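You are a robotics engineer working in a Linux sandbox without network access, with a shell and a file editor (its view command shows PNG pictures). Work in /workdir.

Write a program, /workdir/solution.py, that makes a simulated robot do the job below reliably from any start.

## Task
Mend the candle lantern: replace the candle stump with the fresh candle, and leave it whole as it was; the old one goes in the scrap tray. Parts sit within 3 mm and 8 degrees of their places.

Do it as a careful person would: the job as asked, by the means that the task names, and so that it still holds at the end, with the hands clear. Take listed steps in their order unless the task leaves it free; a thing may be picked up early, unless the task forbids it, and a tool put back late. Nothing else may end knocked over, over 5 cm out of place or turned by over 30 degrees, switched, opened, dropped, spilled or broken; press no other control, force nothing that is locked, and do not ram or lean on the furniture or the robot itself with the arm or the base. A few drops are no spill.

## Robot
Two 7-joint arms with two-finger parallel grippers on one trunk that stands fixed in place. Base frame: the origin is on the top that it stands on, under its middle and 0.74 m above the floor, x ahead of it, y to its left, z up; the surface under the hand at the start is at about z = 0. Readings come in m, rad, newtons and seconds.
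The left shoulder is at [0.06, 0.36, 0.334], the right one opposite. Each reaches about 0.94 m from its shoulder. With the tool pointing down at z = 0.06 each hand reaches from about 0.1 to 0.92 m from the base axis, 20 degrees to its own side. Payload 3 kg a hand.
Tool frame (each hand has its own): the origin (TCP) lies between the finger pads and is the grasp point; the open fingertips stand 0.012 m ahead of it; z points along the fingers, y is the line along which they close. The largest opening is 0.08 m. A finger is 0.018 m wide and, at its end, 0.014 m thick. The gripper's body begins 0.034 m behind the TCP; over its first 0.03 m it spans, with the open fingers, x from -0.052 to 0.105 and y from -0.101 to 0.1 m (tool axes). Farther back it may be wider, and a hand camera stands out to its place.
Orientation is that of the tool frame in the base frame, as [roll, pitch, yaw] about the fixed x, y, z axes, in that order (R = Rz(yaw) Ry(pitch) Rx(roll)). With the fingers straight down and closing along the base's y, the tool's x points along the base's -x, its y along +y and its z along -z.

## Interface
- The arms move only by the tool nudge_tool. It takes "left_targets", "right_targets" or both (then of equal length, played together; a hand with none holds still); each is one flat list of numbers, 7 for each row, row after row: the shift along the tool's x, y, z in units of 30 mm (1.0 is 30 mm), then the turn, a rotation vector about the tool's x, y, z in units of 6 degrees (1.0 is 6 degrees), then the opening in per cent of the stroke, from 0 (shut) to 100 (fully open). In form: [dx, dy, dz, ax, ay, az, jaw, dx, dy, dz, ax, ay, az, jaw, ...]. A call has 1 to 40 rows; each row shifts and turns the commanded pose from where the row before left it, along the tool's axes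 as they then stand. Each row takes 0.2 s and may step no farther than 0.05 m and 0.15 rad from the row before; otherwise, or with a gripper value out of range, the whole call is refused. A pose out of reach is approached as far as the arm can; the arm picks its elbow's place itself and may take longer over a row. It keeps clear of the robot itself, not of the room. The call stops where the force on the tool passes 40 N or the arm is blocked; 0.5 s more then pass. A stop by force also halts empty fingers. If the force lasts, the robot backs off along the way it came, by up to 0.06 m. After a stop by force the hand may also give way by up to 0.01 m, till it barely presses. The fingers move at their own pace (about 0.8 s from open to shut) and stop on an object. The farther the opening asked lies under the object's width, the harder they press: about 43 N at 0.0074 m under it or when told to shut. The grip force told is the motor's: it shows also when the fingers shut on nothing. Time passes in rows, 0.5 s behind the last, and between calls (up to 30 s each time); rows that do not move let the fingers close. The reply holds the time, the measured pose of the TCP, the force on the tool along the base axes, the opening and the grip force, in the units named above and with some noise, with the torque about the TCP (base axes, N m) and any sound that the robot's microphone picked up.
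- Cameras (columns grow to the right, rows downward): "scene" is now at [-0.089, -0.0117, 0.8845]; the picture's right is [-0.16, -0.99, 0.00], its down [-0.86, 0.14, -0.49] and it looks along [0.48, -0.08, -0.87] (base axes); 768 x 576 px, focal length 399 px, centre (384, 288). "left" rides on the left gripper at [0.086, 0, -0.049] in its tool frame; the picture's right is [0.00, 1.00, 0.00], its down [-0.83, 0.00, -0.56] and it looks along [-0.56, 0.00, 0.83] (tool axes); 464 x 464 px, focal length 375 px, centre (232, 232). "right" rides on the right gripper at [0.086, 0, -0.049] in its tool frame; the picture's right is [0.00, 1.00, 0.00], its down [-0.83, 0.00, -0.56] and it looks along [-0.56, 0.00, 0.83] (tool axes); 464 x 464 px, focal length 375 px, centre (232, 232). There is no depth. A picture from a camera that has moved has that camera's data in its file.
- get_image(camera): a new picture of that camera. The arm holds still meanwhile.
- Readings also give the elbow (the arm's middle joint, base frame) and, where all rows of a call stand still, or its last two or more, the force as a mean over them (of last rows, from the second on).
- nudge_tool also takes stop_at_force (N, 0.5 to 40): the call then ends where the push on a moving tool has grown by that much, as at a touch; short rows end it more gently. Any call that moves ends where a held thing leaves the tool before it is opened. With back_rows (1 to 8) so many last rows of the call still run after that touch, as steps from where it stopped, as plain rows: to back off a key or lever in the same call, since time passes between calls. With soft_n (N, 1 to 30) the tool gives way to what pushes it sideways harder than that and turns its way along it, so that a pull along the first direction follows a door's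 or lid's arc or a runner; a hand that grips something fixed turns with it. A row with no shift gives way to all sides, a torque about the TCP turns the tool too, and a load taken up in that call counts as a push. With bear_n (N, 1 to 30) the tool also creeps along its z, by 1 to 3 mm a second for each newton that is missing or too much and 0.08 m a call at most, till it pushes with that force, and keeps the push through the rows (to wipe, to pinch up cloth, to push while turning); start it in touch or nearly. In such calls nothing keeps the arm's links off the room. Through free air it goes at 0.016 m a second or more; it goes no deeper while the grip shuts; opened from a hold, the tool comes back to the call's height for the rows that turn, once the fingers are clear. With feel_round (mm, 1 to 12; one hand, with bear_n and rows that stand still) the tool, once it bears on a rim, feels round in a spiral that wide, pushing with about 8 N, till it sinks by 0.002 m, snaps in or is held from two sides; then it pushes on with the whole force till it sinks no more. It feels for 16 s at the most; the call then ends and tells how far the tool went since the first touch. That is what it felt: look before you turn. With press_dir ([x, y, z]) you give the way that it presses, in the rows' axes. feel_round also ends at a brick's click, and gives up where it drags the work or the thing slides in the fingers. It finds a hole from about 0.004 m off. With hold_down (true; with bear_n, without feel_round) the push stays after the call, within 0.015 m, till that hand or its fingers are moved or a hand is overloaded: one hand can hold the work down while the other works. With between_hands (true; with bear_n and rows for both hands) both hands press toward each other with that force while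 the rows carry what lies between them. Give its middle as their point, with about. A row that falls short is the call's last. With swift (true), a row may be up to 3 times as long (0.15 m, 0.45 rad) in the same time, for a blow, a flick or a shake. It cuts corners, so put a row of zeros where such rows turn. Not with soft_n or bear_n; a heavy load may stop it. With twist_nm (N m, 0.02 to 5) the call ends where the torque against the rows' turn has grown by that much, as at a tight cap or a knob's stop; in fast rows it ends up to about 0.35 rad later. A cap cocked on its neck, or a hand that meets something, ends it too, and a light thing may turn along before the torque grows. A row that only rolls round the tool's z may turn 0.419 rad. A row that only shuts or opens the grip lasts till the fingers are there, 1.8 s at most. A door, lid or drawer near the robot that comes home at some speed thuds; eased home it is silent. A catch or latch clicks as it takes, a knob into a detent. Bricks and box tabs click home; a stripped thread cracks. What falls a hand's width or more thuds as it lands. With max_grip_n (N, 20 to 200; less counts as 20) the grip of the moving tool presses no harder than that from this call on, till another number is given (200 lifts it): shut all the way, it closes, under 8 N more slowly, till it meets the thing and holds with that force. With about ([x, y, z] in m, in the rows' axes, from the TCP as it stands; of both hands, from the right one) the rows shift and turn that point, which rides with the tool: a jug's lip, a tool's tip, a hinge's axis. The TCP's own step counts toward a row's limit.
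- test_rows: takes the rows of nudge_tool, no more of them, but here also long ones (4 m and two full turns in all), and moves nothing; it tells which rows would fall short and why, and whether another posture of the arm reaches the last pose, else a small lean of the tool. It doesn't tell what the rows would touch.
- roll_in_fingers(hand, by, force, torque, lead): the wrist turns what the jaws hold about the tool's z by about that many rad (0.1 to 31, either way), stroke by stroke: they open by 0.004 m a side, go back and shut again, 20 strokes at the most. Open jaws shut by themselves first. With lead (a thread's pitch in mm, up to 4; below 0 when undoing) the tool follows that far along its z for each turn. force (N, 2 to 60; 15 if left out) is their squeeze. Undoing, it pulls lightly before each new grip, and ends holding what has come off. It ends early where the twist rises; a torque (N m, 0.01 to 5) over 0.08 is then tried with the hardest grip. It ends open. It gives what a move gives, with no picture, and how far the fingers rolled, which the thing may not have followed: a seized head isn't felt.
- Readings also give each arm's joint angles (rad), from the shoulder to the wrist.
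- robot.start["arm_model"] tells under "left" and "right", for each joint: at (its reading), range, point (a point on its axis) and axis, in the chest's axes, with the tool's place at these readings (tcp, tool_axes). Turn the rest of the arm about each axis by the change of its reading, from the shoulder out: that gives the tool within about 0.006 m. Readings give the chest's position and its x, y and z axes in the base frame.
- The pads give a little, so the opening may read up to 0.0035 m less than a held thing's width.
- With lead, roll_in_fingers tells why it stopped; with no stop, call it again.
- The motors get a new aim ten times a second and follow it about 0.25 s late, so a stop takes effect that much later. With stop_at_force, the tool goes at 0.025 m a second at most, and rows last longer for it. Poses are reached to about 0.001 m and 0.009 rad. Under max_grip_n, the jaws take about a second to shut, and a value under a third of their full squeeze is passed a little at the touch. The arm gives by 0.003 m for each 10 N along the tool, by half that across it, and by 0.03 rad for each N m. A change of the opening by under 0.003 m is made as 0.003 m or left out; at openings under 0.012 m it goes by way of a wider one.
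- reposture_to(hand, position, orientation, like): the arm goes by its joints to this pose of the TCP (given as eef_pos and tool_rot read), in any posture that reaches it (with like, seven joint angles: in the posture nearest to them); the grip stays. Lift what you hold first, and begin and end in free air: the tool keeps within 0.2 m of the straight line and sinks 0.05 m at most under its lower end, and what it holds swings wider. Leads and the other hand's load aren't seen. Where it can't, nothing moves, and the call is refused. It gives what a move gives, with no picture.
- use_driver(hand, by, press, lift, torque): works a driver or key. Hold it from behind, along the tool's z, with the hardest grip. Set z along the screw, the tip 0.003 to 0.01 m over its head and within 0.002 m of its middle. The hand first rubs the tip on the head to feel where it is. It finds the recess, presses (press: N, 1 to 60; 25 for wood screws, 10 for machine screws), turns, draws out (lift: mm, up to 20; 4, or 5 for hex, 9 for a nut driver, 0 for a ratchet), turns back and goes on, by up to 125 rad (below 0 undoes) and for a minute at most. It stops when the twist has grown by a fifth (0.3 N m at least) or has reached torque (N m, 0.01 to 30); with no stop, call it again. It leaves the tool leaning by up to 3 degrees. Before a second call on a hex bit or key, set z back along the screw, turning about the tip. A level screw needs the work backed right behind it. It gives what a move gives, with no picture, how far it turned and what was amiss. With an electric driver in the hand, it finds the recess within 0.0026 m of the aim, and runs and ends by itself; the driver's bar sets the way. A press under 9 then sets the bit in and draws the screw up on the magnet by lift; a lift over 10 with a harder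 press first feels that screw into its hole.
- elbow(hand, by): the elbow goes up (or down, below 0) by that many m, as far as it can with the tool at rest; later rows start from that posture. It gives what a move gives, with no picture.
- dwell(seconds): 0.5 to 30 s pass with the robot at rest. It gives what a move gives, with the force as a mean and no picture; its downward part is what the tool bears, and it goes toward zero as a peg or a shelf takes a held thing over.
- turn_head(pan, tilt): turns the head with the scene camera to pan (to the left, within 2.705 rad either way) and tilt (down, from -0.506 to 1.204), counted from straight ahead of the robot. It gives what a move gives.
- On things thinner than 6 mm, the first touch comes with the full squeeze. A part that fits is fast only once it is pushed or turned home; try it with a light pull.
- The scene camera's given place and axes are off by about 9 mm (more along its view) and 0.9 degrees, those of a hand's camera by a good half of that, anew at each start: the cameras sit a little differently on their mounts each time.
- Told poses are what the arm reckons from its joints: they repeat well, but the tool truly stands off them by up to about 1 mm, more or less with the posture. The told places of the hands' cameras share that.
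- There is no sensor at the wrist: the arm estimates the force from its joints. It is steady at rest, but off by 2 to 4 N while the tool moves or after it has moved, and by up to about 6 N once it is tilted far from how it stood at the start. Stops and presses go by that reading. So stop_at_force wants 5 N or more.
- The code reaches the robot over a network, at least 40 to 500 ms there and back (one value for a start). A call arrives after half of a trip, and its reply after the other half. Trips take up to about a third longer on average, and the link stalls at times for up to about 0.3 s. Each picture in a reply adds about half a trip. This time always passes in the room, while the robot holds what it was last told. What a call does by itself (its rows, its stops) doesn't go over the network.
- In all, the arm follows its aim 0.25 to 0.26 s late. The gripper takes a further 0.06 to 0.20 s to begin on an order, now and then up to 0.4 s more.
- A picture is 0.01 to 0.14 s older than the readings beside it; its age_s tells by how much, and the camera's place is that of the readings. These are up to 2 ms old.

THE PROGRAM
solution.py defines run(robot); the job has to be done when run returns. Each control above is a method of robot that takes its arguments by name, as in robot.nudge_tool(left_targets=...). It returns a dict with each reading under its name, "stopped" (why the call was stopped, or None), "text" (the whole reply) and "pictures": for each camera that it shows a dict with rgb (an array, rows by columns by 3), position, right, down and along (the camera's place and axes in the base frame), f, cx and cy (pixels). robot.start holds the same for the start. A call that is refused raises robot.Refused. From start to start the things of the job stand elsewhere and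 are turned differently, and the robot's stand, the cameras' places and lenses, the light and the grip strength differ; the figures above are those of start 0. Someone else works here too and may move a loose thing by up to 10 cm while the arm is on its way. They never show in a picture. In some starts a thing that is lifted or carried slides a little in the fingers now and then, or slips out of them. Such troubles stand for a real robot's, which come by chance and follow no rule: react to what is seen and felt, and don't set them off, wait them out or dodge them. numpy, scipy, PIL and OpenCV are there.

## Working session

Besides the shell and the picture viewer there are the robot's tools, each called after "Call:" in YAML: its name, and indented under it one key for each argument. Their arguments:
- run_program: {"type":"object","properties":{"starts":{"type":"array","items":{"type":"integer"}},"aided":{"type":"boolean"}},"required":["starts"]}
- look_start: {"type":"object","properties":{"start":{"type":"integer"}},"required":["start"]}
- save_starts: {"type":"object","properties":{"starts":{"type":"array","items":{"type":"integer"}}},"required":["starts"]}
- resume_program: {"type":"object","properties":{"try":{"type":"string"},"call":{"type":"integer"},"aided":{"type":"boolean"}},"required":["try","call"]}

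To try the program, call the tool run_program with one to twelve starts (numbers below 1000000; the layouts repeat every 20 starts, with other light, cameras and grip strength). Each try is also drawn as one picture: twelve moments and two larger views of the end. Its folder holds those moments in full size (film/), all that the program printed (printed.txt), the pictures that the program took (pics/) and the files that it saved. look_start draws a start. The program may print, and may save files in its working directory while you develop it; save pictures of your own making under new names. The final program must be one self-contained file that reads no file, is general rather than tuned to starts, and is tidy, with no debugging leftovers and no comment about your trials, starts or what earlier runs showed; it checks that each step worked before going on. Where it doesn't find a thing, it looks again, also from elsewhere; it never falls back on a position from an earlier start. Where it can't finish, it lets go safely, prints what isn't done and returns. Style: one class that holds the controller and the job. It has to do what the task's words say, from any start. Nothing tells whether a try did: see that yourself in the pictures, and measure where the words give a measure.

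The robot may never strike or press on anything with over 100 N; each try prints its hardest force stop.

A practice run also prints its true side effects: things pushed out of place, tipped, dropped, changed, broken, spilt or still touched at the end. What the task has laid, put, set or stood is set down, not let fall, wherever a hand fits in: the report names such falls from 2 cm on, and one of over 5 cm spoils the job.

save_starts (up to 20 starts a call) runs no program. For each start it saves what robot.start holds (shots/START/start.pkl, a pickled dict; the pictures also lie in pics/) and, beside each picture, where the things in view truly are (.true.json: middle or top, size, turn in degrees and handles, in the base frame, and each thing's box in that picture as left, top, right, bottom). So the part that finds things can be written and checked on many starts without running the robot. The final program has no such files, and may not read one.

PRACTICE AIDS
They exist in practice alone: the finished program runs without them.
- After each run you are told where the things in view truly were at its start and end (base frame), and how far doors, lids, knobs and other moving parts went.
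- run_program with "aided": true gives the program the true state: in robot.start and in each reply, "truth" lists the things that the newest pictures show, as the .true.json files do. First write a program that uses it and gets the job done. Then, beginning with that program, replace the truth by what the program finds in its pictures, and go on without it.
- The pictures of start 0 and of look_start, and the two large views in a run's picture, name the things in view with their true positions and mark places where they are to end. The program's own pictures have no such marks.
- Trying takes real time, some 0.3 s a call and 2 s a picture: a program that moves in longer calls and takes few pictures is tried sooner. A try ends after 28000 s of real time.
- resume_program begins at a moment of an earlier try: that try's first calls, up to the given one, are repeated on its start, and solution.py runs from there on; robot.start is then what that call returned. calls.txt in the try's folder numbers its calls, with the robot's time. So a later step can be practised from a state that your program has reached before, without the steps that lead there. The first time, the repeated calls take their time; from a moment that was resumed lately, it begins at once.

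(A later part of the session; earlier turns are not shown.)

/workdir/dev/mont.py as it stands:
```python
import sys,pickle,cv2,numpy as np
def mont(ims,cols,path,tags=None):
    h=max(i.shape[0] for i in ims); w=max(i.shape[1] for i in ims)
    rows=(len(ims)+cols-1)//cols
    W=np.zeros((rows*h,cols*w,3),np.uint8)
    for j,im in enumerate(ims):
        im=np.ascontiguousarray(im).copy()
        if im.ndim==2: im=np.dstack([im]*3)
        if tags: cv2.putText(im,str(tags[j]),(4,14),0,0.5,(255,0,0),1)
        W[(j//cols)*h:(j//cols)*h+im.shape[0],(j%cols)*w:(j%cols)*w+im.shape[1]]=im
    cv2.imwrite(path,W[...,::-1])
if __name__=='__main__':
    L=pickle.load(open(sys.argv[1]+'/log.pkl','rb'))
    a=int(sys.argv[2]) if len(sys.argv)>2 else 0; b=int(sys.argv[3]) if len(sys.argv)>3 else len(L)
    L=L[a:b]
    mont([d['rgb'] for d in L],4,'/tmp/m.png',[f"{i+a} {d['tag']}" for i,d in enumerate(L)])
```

View /tmp/m.png

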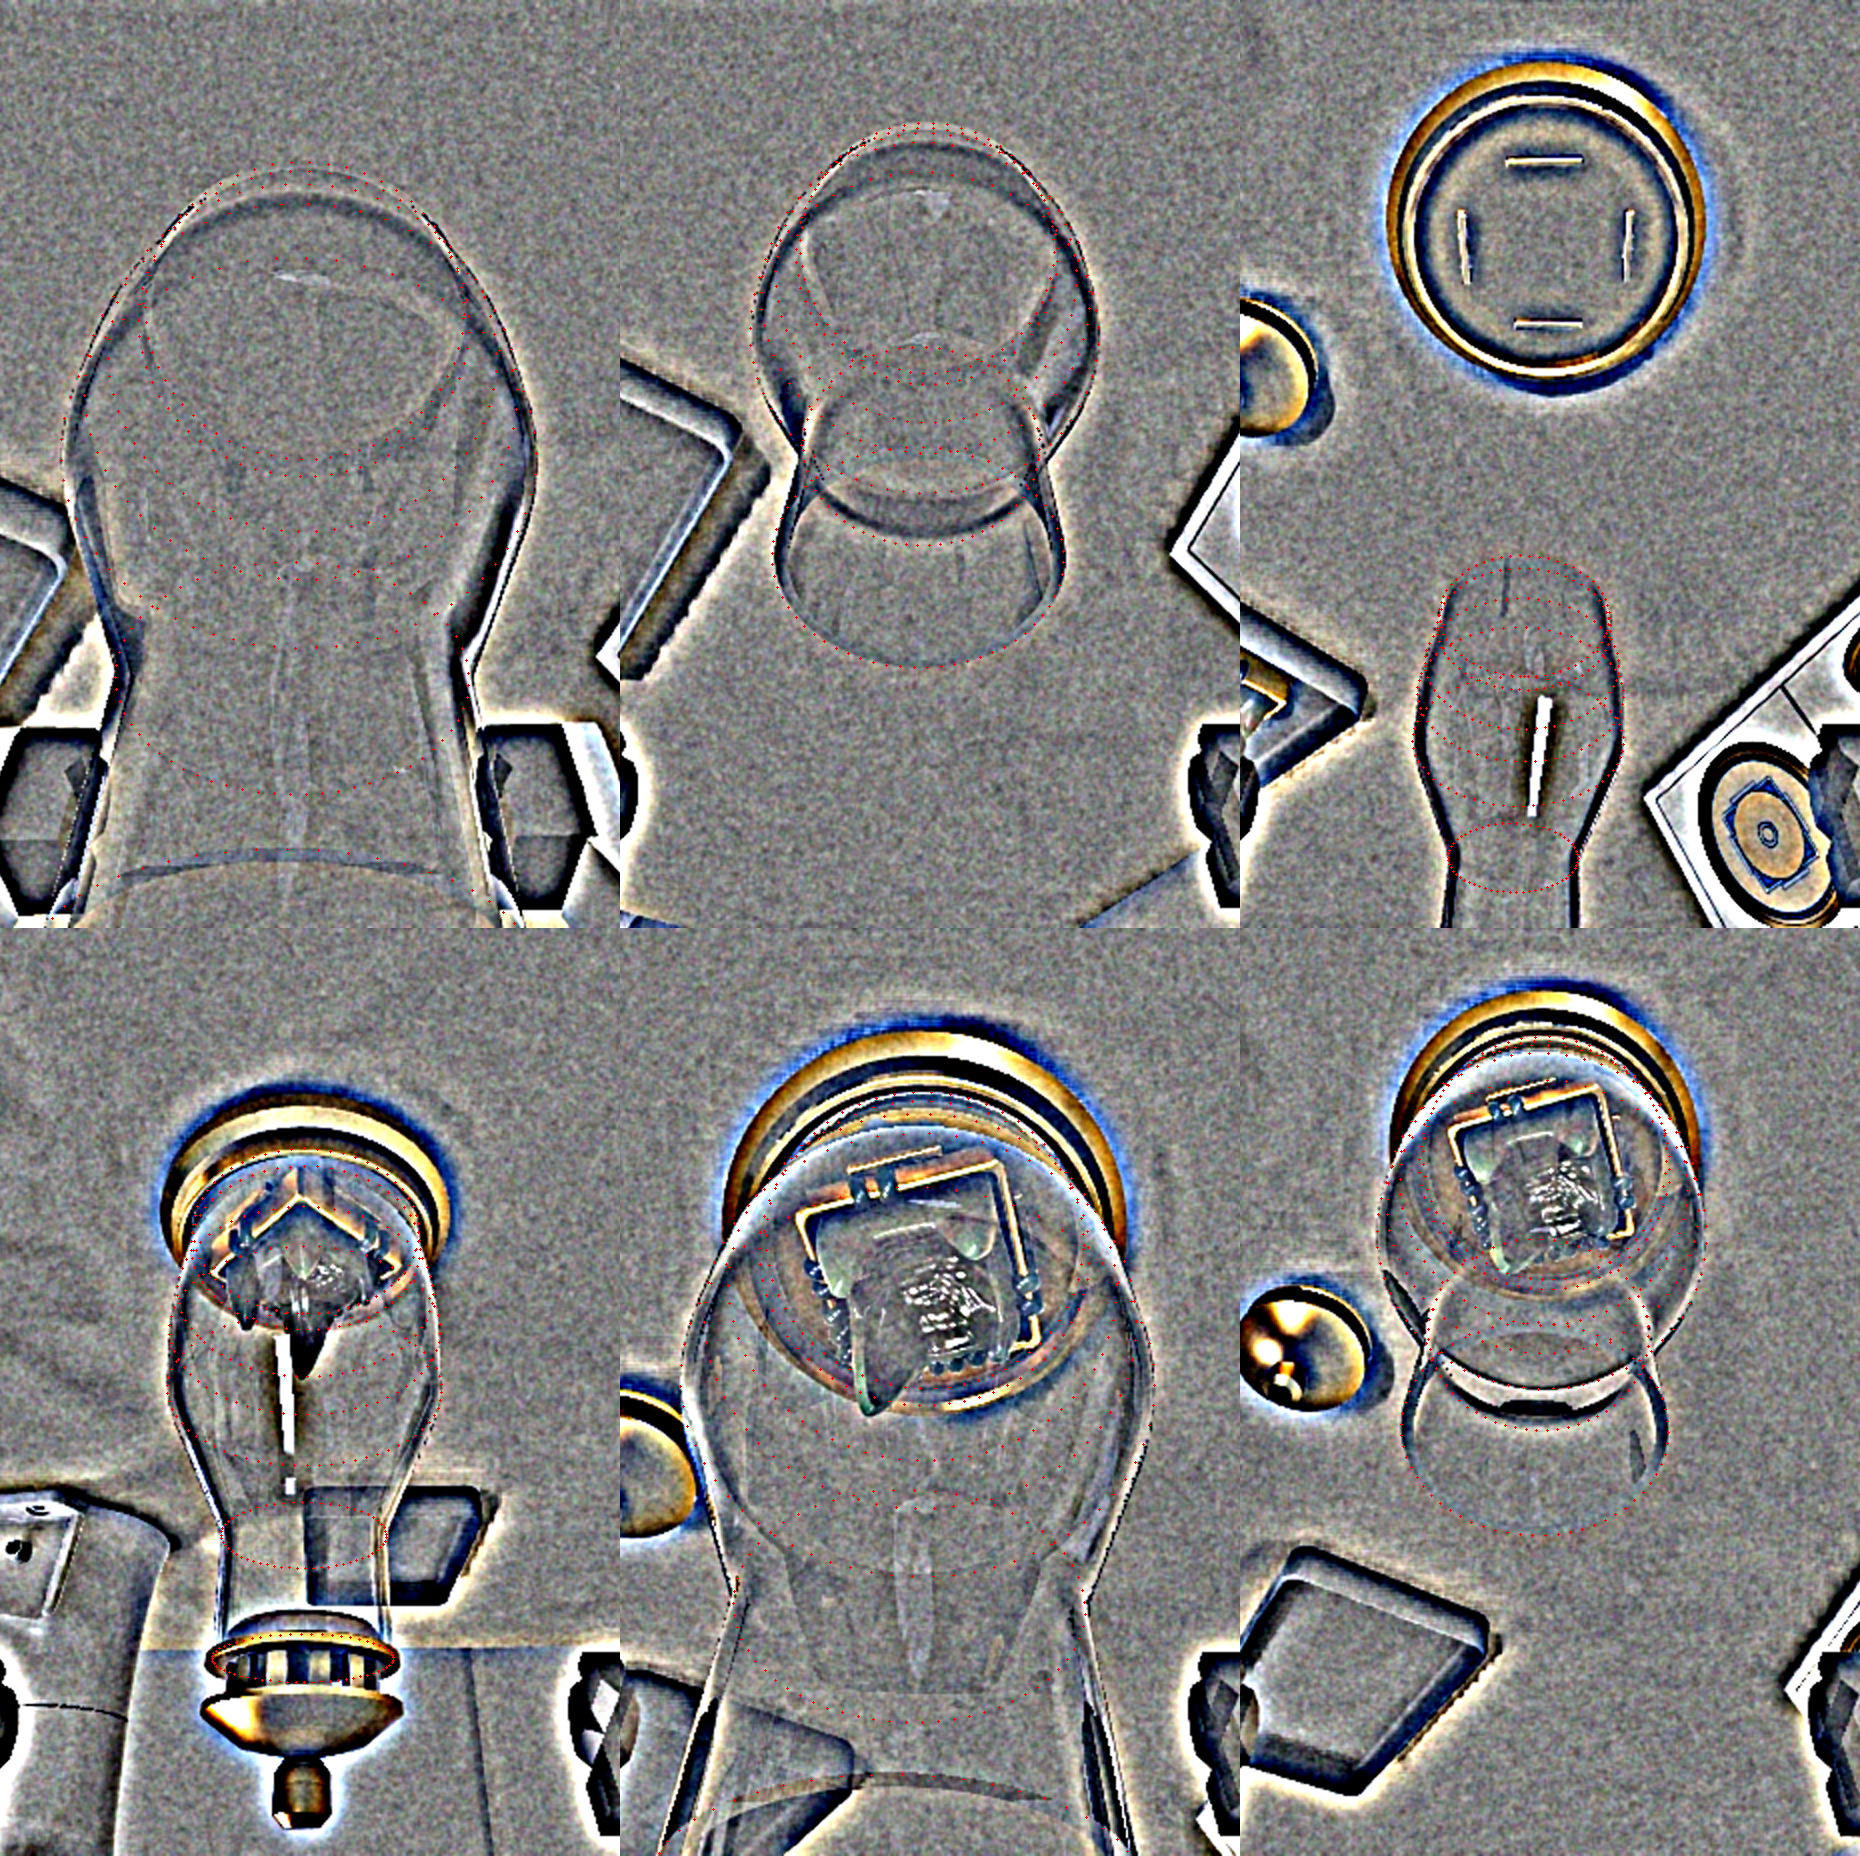

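```bash
cd /workdir; ls -la . dev runs shots | head -100; cat dev/base.py; cat dev/e3.py; cat dev/geo.py; cat dev/kin.py
```

```text
.:
total 36
drwxr-xr-x  7 agent agent 4096 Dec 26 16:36 .
drwxr-xr-x 22 root  root  4096 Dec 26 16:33 ..
drwxr-xr-x  2 agent agent 4096 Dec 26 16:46 dev
drwxr-xr-x  2 agent agent 4096 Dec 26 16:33 pics
drwxr-xr-x  5 agent agent 4096 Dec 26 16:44 runs
drwxr-xr-x 22 agent agent 4096 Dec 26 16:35 shots
-rw-r--r--  1 agent agent 5135 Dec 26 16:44 solution.py
drwxr-xr-x  3 agent agent 4096 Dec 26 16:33 start0

dev:
total 52
drwxr-xr-x 2 agent agent 4096 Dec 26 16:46 .
drwxr-xr-x 7 agent agent 4096 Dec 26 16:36 ..
-rw-r--r-- 1 agent agent 2591 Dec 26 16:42 ba.py
-rw-r--r-- 1 agent agent 2640 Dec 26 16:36 base.py
-rw-r--r-- 1 agent agent  176 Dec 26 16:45 cal0.npy
-rw-r--r-- 1 agent agent 1182 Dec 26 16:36 e1.py
-rw-r--r-- 1 agent agent 3346 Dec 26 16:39 e2.py
-rw-r--r-- 1 agent agent 2495 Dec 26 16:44 e3.py
-rw-r--r-- 1 agent agent 3088 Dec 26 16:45 geo.py
-rw-r--r-- 1 agent agent 3486 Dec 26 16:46 hough.py
-rw-r--r-- 1 agent agent 1775 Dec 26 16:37 kin.py
-rw-r--r-- 1 agent agent  804 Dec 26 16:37 mont.py
-rw-r--r-- 1 agent agent 1119 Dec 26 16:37 prof.py

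runs:
total 20
drwxr-xr-x 5 agent agent 4096 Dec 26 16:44 .
drwxr-xr-x 7 agent agent 4096 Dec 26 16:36 ..
drwxr-xr-x 4 agent agent 4096 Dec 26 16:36 002_start0
drwxr-xr-x 4 agent agent 4096 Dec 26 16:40 003_start0
drwxr-xr-x 4 agent agent 4096 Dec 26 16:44 004_start0

shots:
total 88
drwxr-xr-x 22 agent agent 4096 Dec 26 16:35 .
drwxr-xr-x  7 agent agent 4096 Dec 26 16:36 ..
drwxr-xr-x  3 agent agent 4096 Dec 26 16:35 0
drwxr-xr-x  3 agent agent 4096 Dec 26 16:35 1
drwxr-xr-x  3 agent agent 4096 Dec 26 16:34 10
drwxr-xr-x  3 agent agent 4096 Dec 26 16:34 11
drwxr-xr-x  3 agent agent 4096 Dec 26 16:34 12
drwxr-xr-x  3 agent agent 4096 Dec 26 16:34 13
drwxr-xr-x  3 agent agent 4096 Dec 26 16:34 14
drwxr-xr-x  3 agent agent 4096 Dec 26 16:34 15
drwxr-xr-x  3 agent agent 4096 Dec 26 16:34 16
drwxr-xr-x  3 agent agent 4096 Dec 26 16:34 17
drwxr-xr-x  3 agent agent 4096 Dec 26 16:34 18
drwxr-xr-x  3 agent agent 4096 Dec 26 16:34 19
drwxr-xr-x  3 agent agent 4096 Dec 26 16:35 2
drwxr-xr-x  3 agent agent 4096 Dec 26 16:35 3
drwxr-xr-x  3 agent agent 4096 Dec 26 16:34 4
drwxr-xr-x  3 agent agent 4096 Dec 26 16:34 5
drwxr-xr-x  3 agent agent 4096 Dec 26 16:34 6
drwxr-xr-x  3 agent agent 4096 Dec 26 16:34 7
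drwxr-xr-x  3 agent agent 4096 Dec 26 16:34 8
drwxr-xr-x  3 agent agent 4096 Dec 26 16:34 9
import numpy as np, pickle, time
from scipy.spatial.transform import Rotation as Rot
np.set_printoptions(precision=4, suppress=True, linewidth=200)

def down(yaw):
    return Rot.from_euler('z', yaw).as_matrix() @ np.diag([-1., 1., -1.])

class Ctl:
    def __init__(s, robot):
        s.r = robot; s.last = robot.start; s.jaw = {'left': 100., 'right': 100.}
        s.truth = {}; s.log = []; s.upd(robot.start)
    def upd(s, rep, tag=''):
        if 'left_eef_pos' in rep: s.last = rep
        t = rep.get('truth')
        if t:
            for x in (t['things'] if isinstance(t, dict) and 'things' in t else t):
                if isinstance(x, dict) and ('centre' in x): s.truth[x['name']] = x
                elif isinstance(x, dict): s.truth[x['name']+' top'] = x
        return rep
    def pose(s, h):
        return np.array(s.last[h+'_eef_pos']), Rot.from_euler('xyz', s.last[h+'_tool_rot']).as_matrix()
    def rows(s, h, p1, R1, step=0.04, astep=0.13, p0=None, R0=None):
        if p0 is None: p0, R0 = s.pose(h)
        p1 = np.array(p1, float)
        rv = Rot.from_matrix(R0.T @ R1).as_rotvec()
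        n = max(1, int(np.ceil(max(np.linalg.norm(p1-p0)/step, np.linalg.norm(rv)/astep))))
        out = []
        for i in range(n):
            Ri = R0 @ Rot.from_rotvec(rv*i/n).as_matrix()
            out.append(list(Ri.T @ (p1-p0)/n/0.03) + list(rv/n/np.radians(6)) + [s.jaw[h]])
        return out
    def go(s, h, p1, R1, step=0.04, **kw):
        rows = s.rows(h, p1, R1, step)
        for k in range(0, len(rows), 40):
            rep = s.upd(s.r.nudge_tool(**{h+'_targets': [float(v) for r in rows[k:k+40] for v in r]}, **kw))
            if rep['stopped']: break
        p, R = s.pose(h)
        print('go', h, np.array(p1), 'err', (p-p1)*1000, np.degrees(Rot.from_matrix(R@R1.T).as_rotvec()), 'stop', rep['stopped'], 'F', rep[h+'_ft_force'], 'gap', rep[h+'_finger_gap'], 't', rep['time'], list(rep.get('pictures', {})))
        return rep
    def grip(s, h, pct, **kw):
        s.jaw[h] = pct
        rep = s.upd(s.r.nudge_tool(**{h+'_targets': [0,0,0,0,0,0,pct]}, **kw))
        print('grip', h, pct, 'gap', rep[h+'_finger_gap'], rep[h+'_grip_force'], 'F', rep[h+'_ft_force'], s.pose(h)[0], rep['stopped'])
        return rep
    def pic(s, cam, tag=''):
        rep = s.upd(s.r.get_image(camera=cam))
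        d = dict(rep['pictures'][cam]); d['tag'] = tag; d['cam'] = cam
        d['read'] = {k: v for k, v in s.last.items() if k not in ('pictures', 'truth', 'arm_model')}
        d['truth'] = dict(s.truth)
        s.log.append(d)
        return d
    def save(s):
        pickle.dump(s.log, open('log.pkl', 'wb'))
def run(robot):
    c = Ctl(robot)
    S = {'left': np.array([0.06, 0.36]), 'right': np.array([0.06, -0.36])}
    def rep(h, p, yaw):
        d = np.array(p[:2]) - S[h]; th = np.arctan2(d[1], d[0]); sg = 1 if h == 'right' else -1
        t0 = c.last['time']
        try:
            r = c.upd(robot.reposture_to(hand=h, position=[float(v) for v in p], orientation=[float(v) for v in Rot.from_matrix(down(yaw)).as_euler('xyz')], like=[sg*th, 0.2, 0, 2.2, 0, 0.8, sg*(th-yaw)]))
        except robot.Refused as e:
            print('refused', h, p, e); return
        pp, R = c.pose(h)
        print('rep', h, p, 'dt', round(r['time']-t0, 1), 'err', (pp-p)*1000, np.degrees(Rot.from_matrix(R@down(yaw).T).as_rotvec()), r[h+'_joint angles'], r['stopped'])
        return r
    def q(h): print('      q', c.last[h+'_joint angles'], c.last[h+'_elbow'])
    r = rep('right', [0.47, -0.65, 0.42], -0.6); print(r['text'])
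    rep('left', [0.47, 0.65, 0.42], 0.6)
    r = robot.turn_head(pan=0.0, tilt=1.1); print(r.keys(), r['pictures'].keys())
    c.pic('scene', 'rest')
    h = 'left'
    rep(h, [0.251, 0.001, 0.30], -1.0)
    rep(h, [0.31, -0.35, 0.30], -1.4)
    c.go(h, [0.31, -0.35, 0.06], down(-1.4)); q(h)
    for k in range(3):
        r = c.upd(robot.dwell(seconds=0.5)); print('dwell', r['left_eef_pos'], r['time'])
    c.go(h, [0.31, -0.35, 0.30], down(-1.4)); q(h)
    for k in range(2):
        r = c.upd(robot.nudge_tool(left_targets=[0,0,0,0,0,0,100])); print('zero', r['left_eef_pos'], r['time'])
    rep(h, [0.25, 0.10, 0.30], -1.0)
    rep(h, [0.37, 0.36, 0.30], 0)
    c.go(h, [0.37, 0.36, 0.17], down(0)); q(h)
    c.go(h, [0.37, 0.36, 0.04], down(0)); q(h)
    c.go(h, [0.37, 0.36, 0.12], down(0)); q(h)
    for k in range(8):
        r = c.upd(robot.nudge_tool(left_targets=[0.01,0,0,0,0,0,100])); print('0.3mm', r['left_eef_pos'], r['left_tool_rot'], r['time'])
    c.go(h, [0.37, 0.36, 0.30], down(0)); q(h)
    rep('left', [0.47, 0.65, 0.42], 0.6)
    h = 'right'
    rep(h, [0.11, 0.17, 0.30], 1.2)
    c.go(h, [0.11, 0.17, 0.04], down(1.2)); q(h); c.pic('scene', 'near')
    c.go(h, [0.11, 0.17, 0.30], down(1.2)); q(h)
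    rep(h, [0.14, 0.0, 0.30], 1.3)
    rep(h, [0.14, 0.0, 0.30], 0.0)
    rep(h, [0.14, 0.0, 0.30], 2.6)
    rep(h, [0.37, -0.30, 0.30], 0.2)
    c.go(h, [0.37, -0.30, 0.17], down(0.2)); q(h)
    c.go(h, [0.34, -0.30, 0.06], down(0.2)); q(h)
    c.go(h, [0.31, -0.32, 0.06], down(0.2)); q(h)
    c.go(h, [0.37, -0.30, 0.3], down(0.2)); q(h)
    c.save()
import sys; sys.path.insert(0,'dev')
import pickle,cv2,numpy as np
from scipy.spatial.transform import Rotation as Rot
from scipy.optimize import least_squares
from scipy.ndimage import map_coordinates
from mont import mont
np.set_printoptions(precision=4, suppress=True, linewidth=200)
L2=pickle.load(open('runs/002_start0/log.pkl','rb')); L3=pickle.load(open('runs/003_start0/log.pkl','rb'))
def chans(d,s=0.7):
    a=cv2.GaussianBlur(d['rgb'].astype(np.float32),(0,0),s)+8
    l=np.log(a); return np.stack([(l[...,0]+l[...,1])/2-l[...,2],l[...,1]-l[...,0],l.mean(-1)],-1)
def cam(d,c):
    R=np.stack([d['right'],d['down'],d['along']],1)
    return d['position']+R@c[:3], R@Rot.from_rotvec(c[3:]).as_matrix()
def proj(d,c,P):
    C,R=cam(d,c); q=(P-C)@R
    return 231.5+375.4*q[...,:2]/q[...,2:]
def brass_pts(d,box=None):
    a=d['rgb'].astype(np.float32); a=cv2.GaussianBlur(a,(0,0),0.7)
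    y=np.log((a[...,0]+a[...,1])/2+8)-np.log(a[...,2]+8)
    y=cv2.resize(y-np.median(y),None,fx=4,fy=4,interpolation=cv2.INTER_LINEAR)
    cs,_=cv2.findContours((y>0.3).astype(np.uint8),cv2.RETR_EXTERNAL,cv2.CHAIN_APPROX_NONE)
    return [(c[::8,0]+0.5)/4-0.5 for c in cs if len(c)>300]
def margin(d,c,uv,o,prof):
    C,R=cam(d,c); ray=np.c_[(uv-231.5)/375.4,np.ones(len(uv))]@R.T
    prof=np.array(prof)
    xy=C[:2]+ray[:,None,:2]*((prof[:,1]-C[2])/ray[:,2:])[...,None]
    return (np.linalg.norm(xy-o,axis=-1)-prof[:,0]).min(1)
if __name__=='__main__':
    obs=[]
    for i in (14,15,16,17,18,24,25):
        d=L3[i]; pts=np.vstack(brass_pts(d)); pts=pts[(pts[:,1]<355)]
        c0=np.array([0.006,-0.007,-0.003,0,0.003,0.004])
        m=margin(d,c0,pts,np.array([0.251,0.001]),[(0.062,0),(0.062,0.008),(0.052,0.025)])
        obs.append((d,pts[abs(m)<0.008],0))
    for i in (6,7,14,24):
        d=L3[i]; pts=np.vstack(brass_pts(d)); pts=pts[(pts[:,1]<355)]
        m=margin(d,c0,pts,np.array([0.201,-0.129]),[(0.029,0.008),(0.029,0.022)])
        obs.append((d,pts[abs(m)<0.006],1))
    for d in L2[1:5]+[L3[0],L3[1]]:
        pts=np.vstack(brass_pts(d)); pts=pts[(pts[:,1]<355)]
        m=margin(d,c0,pts,np.array([0.251,0.001]),[(0.029,0.191),(0.029,0.205)])
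        obs.append((d,pts[abs(m)<0.005],2))
    def res(x):
        c=x[:6]; out=[]
        for d,pts,k in obs:
            if k==0: out.append(margin(d,c,pts,x[6:8],[(x[10],0),(x[10],x[11]),(x[12],0.025)]))
            elif k==1: out.append(margin(d,c,pts,x[8:10],[(x[13],0.008),(x[13],x[15]),(x[14],x[16]),(x[14],x[17])]))
            else: out.append(margin(d,c,pts,x[6:8],[(x[13],0.191),(x[13],0.183+x[15]),(x[14],0.183+x[16]),(x[14],0.183+x[17])]))
        return np.concatenate(out)*1000
    x0=np.r_[c0,0.251,0.001,0.201,-0.129,0.062,0.008,0.052,0.029,0.029,0.011,0.021,0.023]
    r=least_squares(res,x0,loss='soft_l1',f_scale=0.5,x_scale=0.01)
    r=least_squares(res,r.x,loss='cauchy',f_scale=0.2,x_scale=0.01)
    print(r.x, np.median(abs(r.fun)))
    k=0
    for d,pts,kk in obs:
        e=r.fun[k:k+len(pts)]; k+=len(pts); print(d['tag'],kk,len(pts),np.percentile(e,[10,50,90]))
    np.save('dev/cal0.npy',r.x[:6])
import numpy as np, pickle
from scipy.spatial.transform import Rotation as Rot
np.set_printoptions(precision=3, suppress=True, linewidth=200)
def down(yaw): return Rot.from_euler('z', yaw).as_matrix() @ np.diag([-1., 1., -1.])
class Arm:
    def __init__(s,m,chest):
        s.at=np.array(m['at']); s.rng=np.array(m['range']); s.pt=np.array(m['point'])+chest; s.ax=np.array(m['axis']); s.ax/=np.linalg.norm(s.ax,axis=1)[:,None]
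        s.tcp=np.array(m['tcp'])+chest; s.R=np.array(m['tool_axes']).T
    def fk(s,q):
        R=np.eye(3); t=np.zeros(3); P=[];A=[]
        for i in range(7):
            P.append(R@s.pt[i]+t); A.append(R@s.ax[i])
            r=Rot.from_rotvec(s.ax[i]*(q[i]-s.at[i])).as_matrix()
            t=t+R@(s.pt[i]-r@s.pt[i]); R=R@r
        return R@s.tcp+t,R@s.R,np.array(P),np.array(A)
    def ik(s,p,R,q3,q0):
        q=np.array(q0,float); q[2]=q3
        idx=[0,1,3,4,5,6]
        for it in range(80):
            pp,RR,P,A=s.fk(q)
            e=np.r_[p-pp,0.3*Rot.from_matrix(R@RR.T).as_rotvec()]
            if np.linalg.norm(e)<2e-4: return q
            J=np.vstack([np.cross(A,pp-P).T,0.3*A.T])[:,idx]
            dq=np.linalg.solve(J.T@J+1e-4*np.eye(6),J.T@e)
            q[idx]+=dq*min(1,0.4/np.abs(dq).max())
            q=np.clip(q,s.rng[:,0],s.rng[:,1])
        return None
if __name__=='__main__':
    s=pickle.load(open('shots/0/start.pkl','rb'))
    a=Arm(s['arm_model']['right'],np.array(s['chest position']))
    for z in (0.03,0.17,0.3,0.42):
      for r in (0.15,0.2,0.22,0.25,0.28,0.3,0.33,0.4,0.5,0.6,0.7,0.75,0.78,0.8):
        out=[]
        for q3 in (0,0.5,1.0):
            q=a.ik(np.array([0.06+r,-0.36,z]),down(0),q3,a.at)
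            out.append('None'.ljust(52) if q is None else str(q).ljust(52))
        print(z,r,*out)
```

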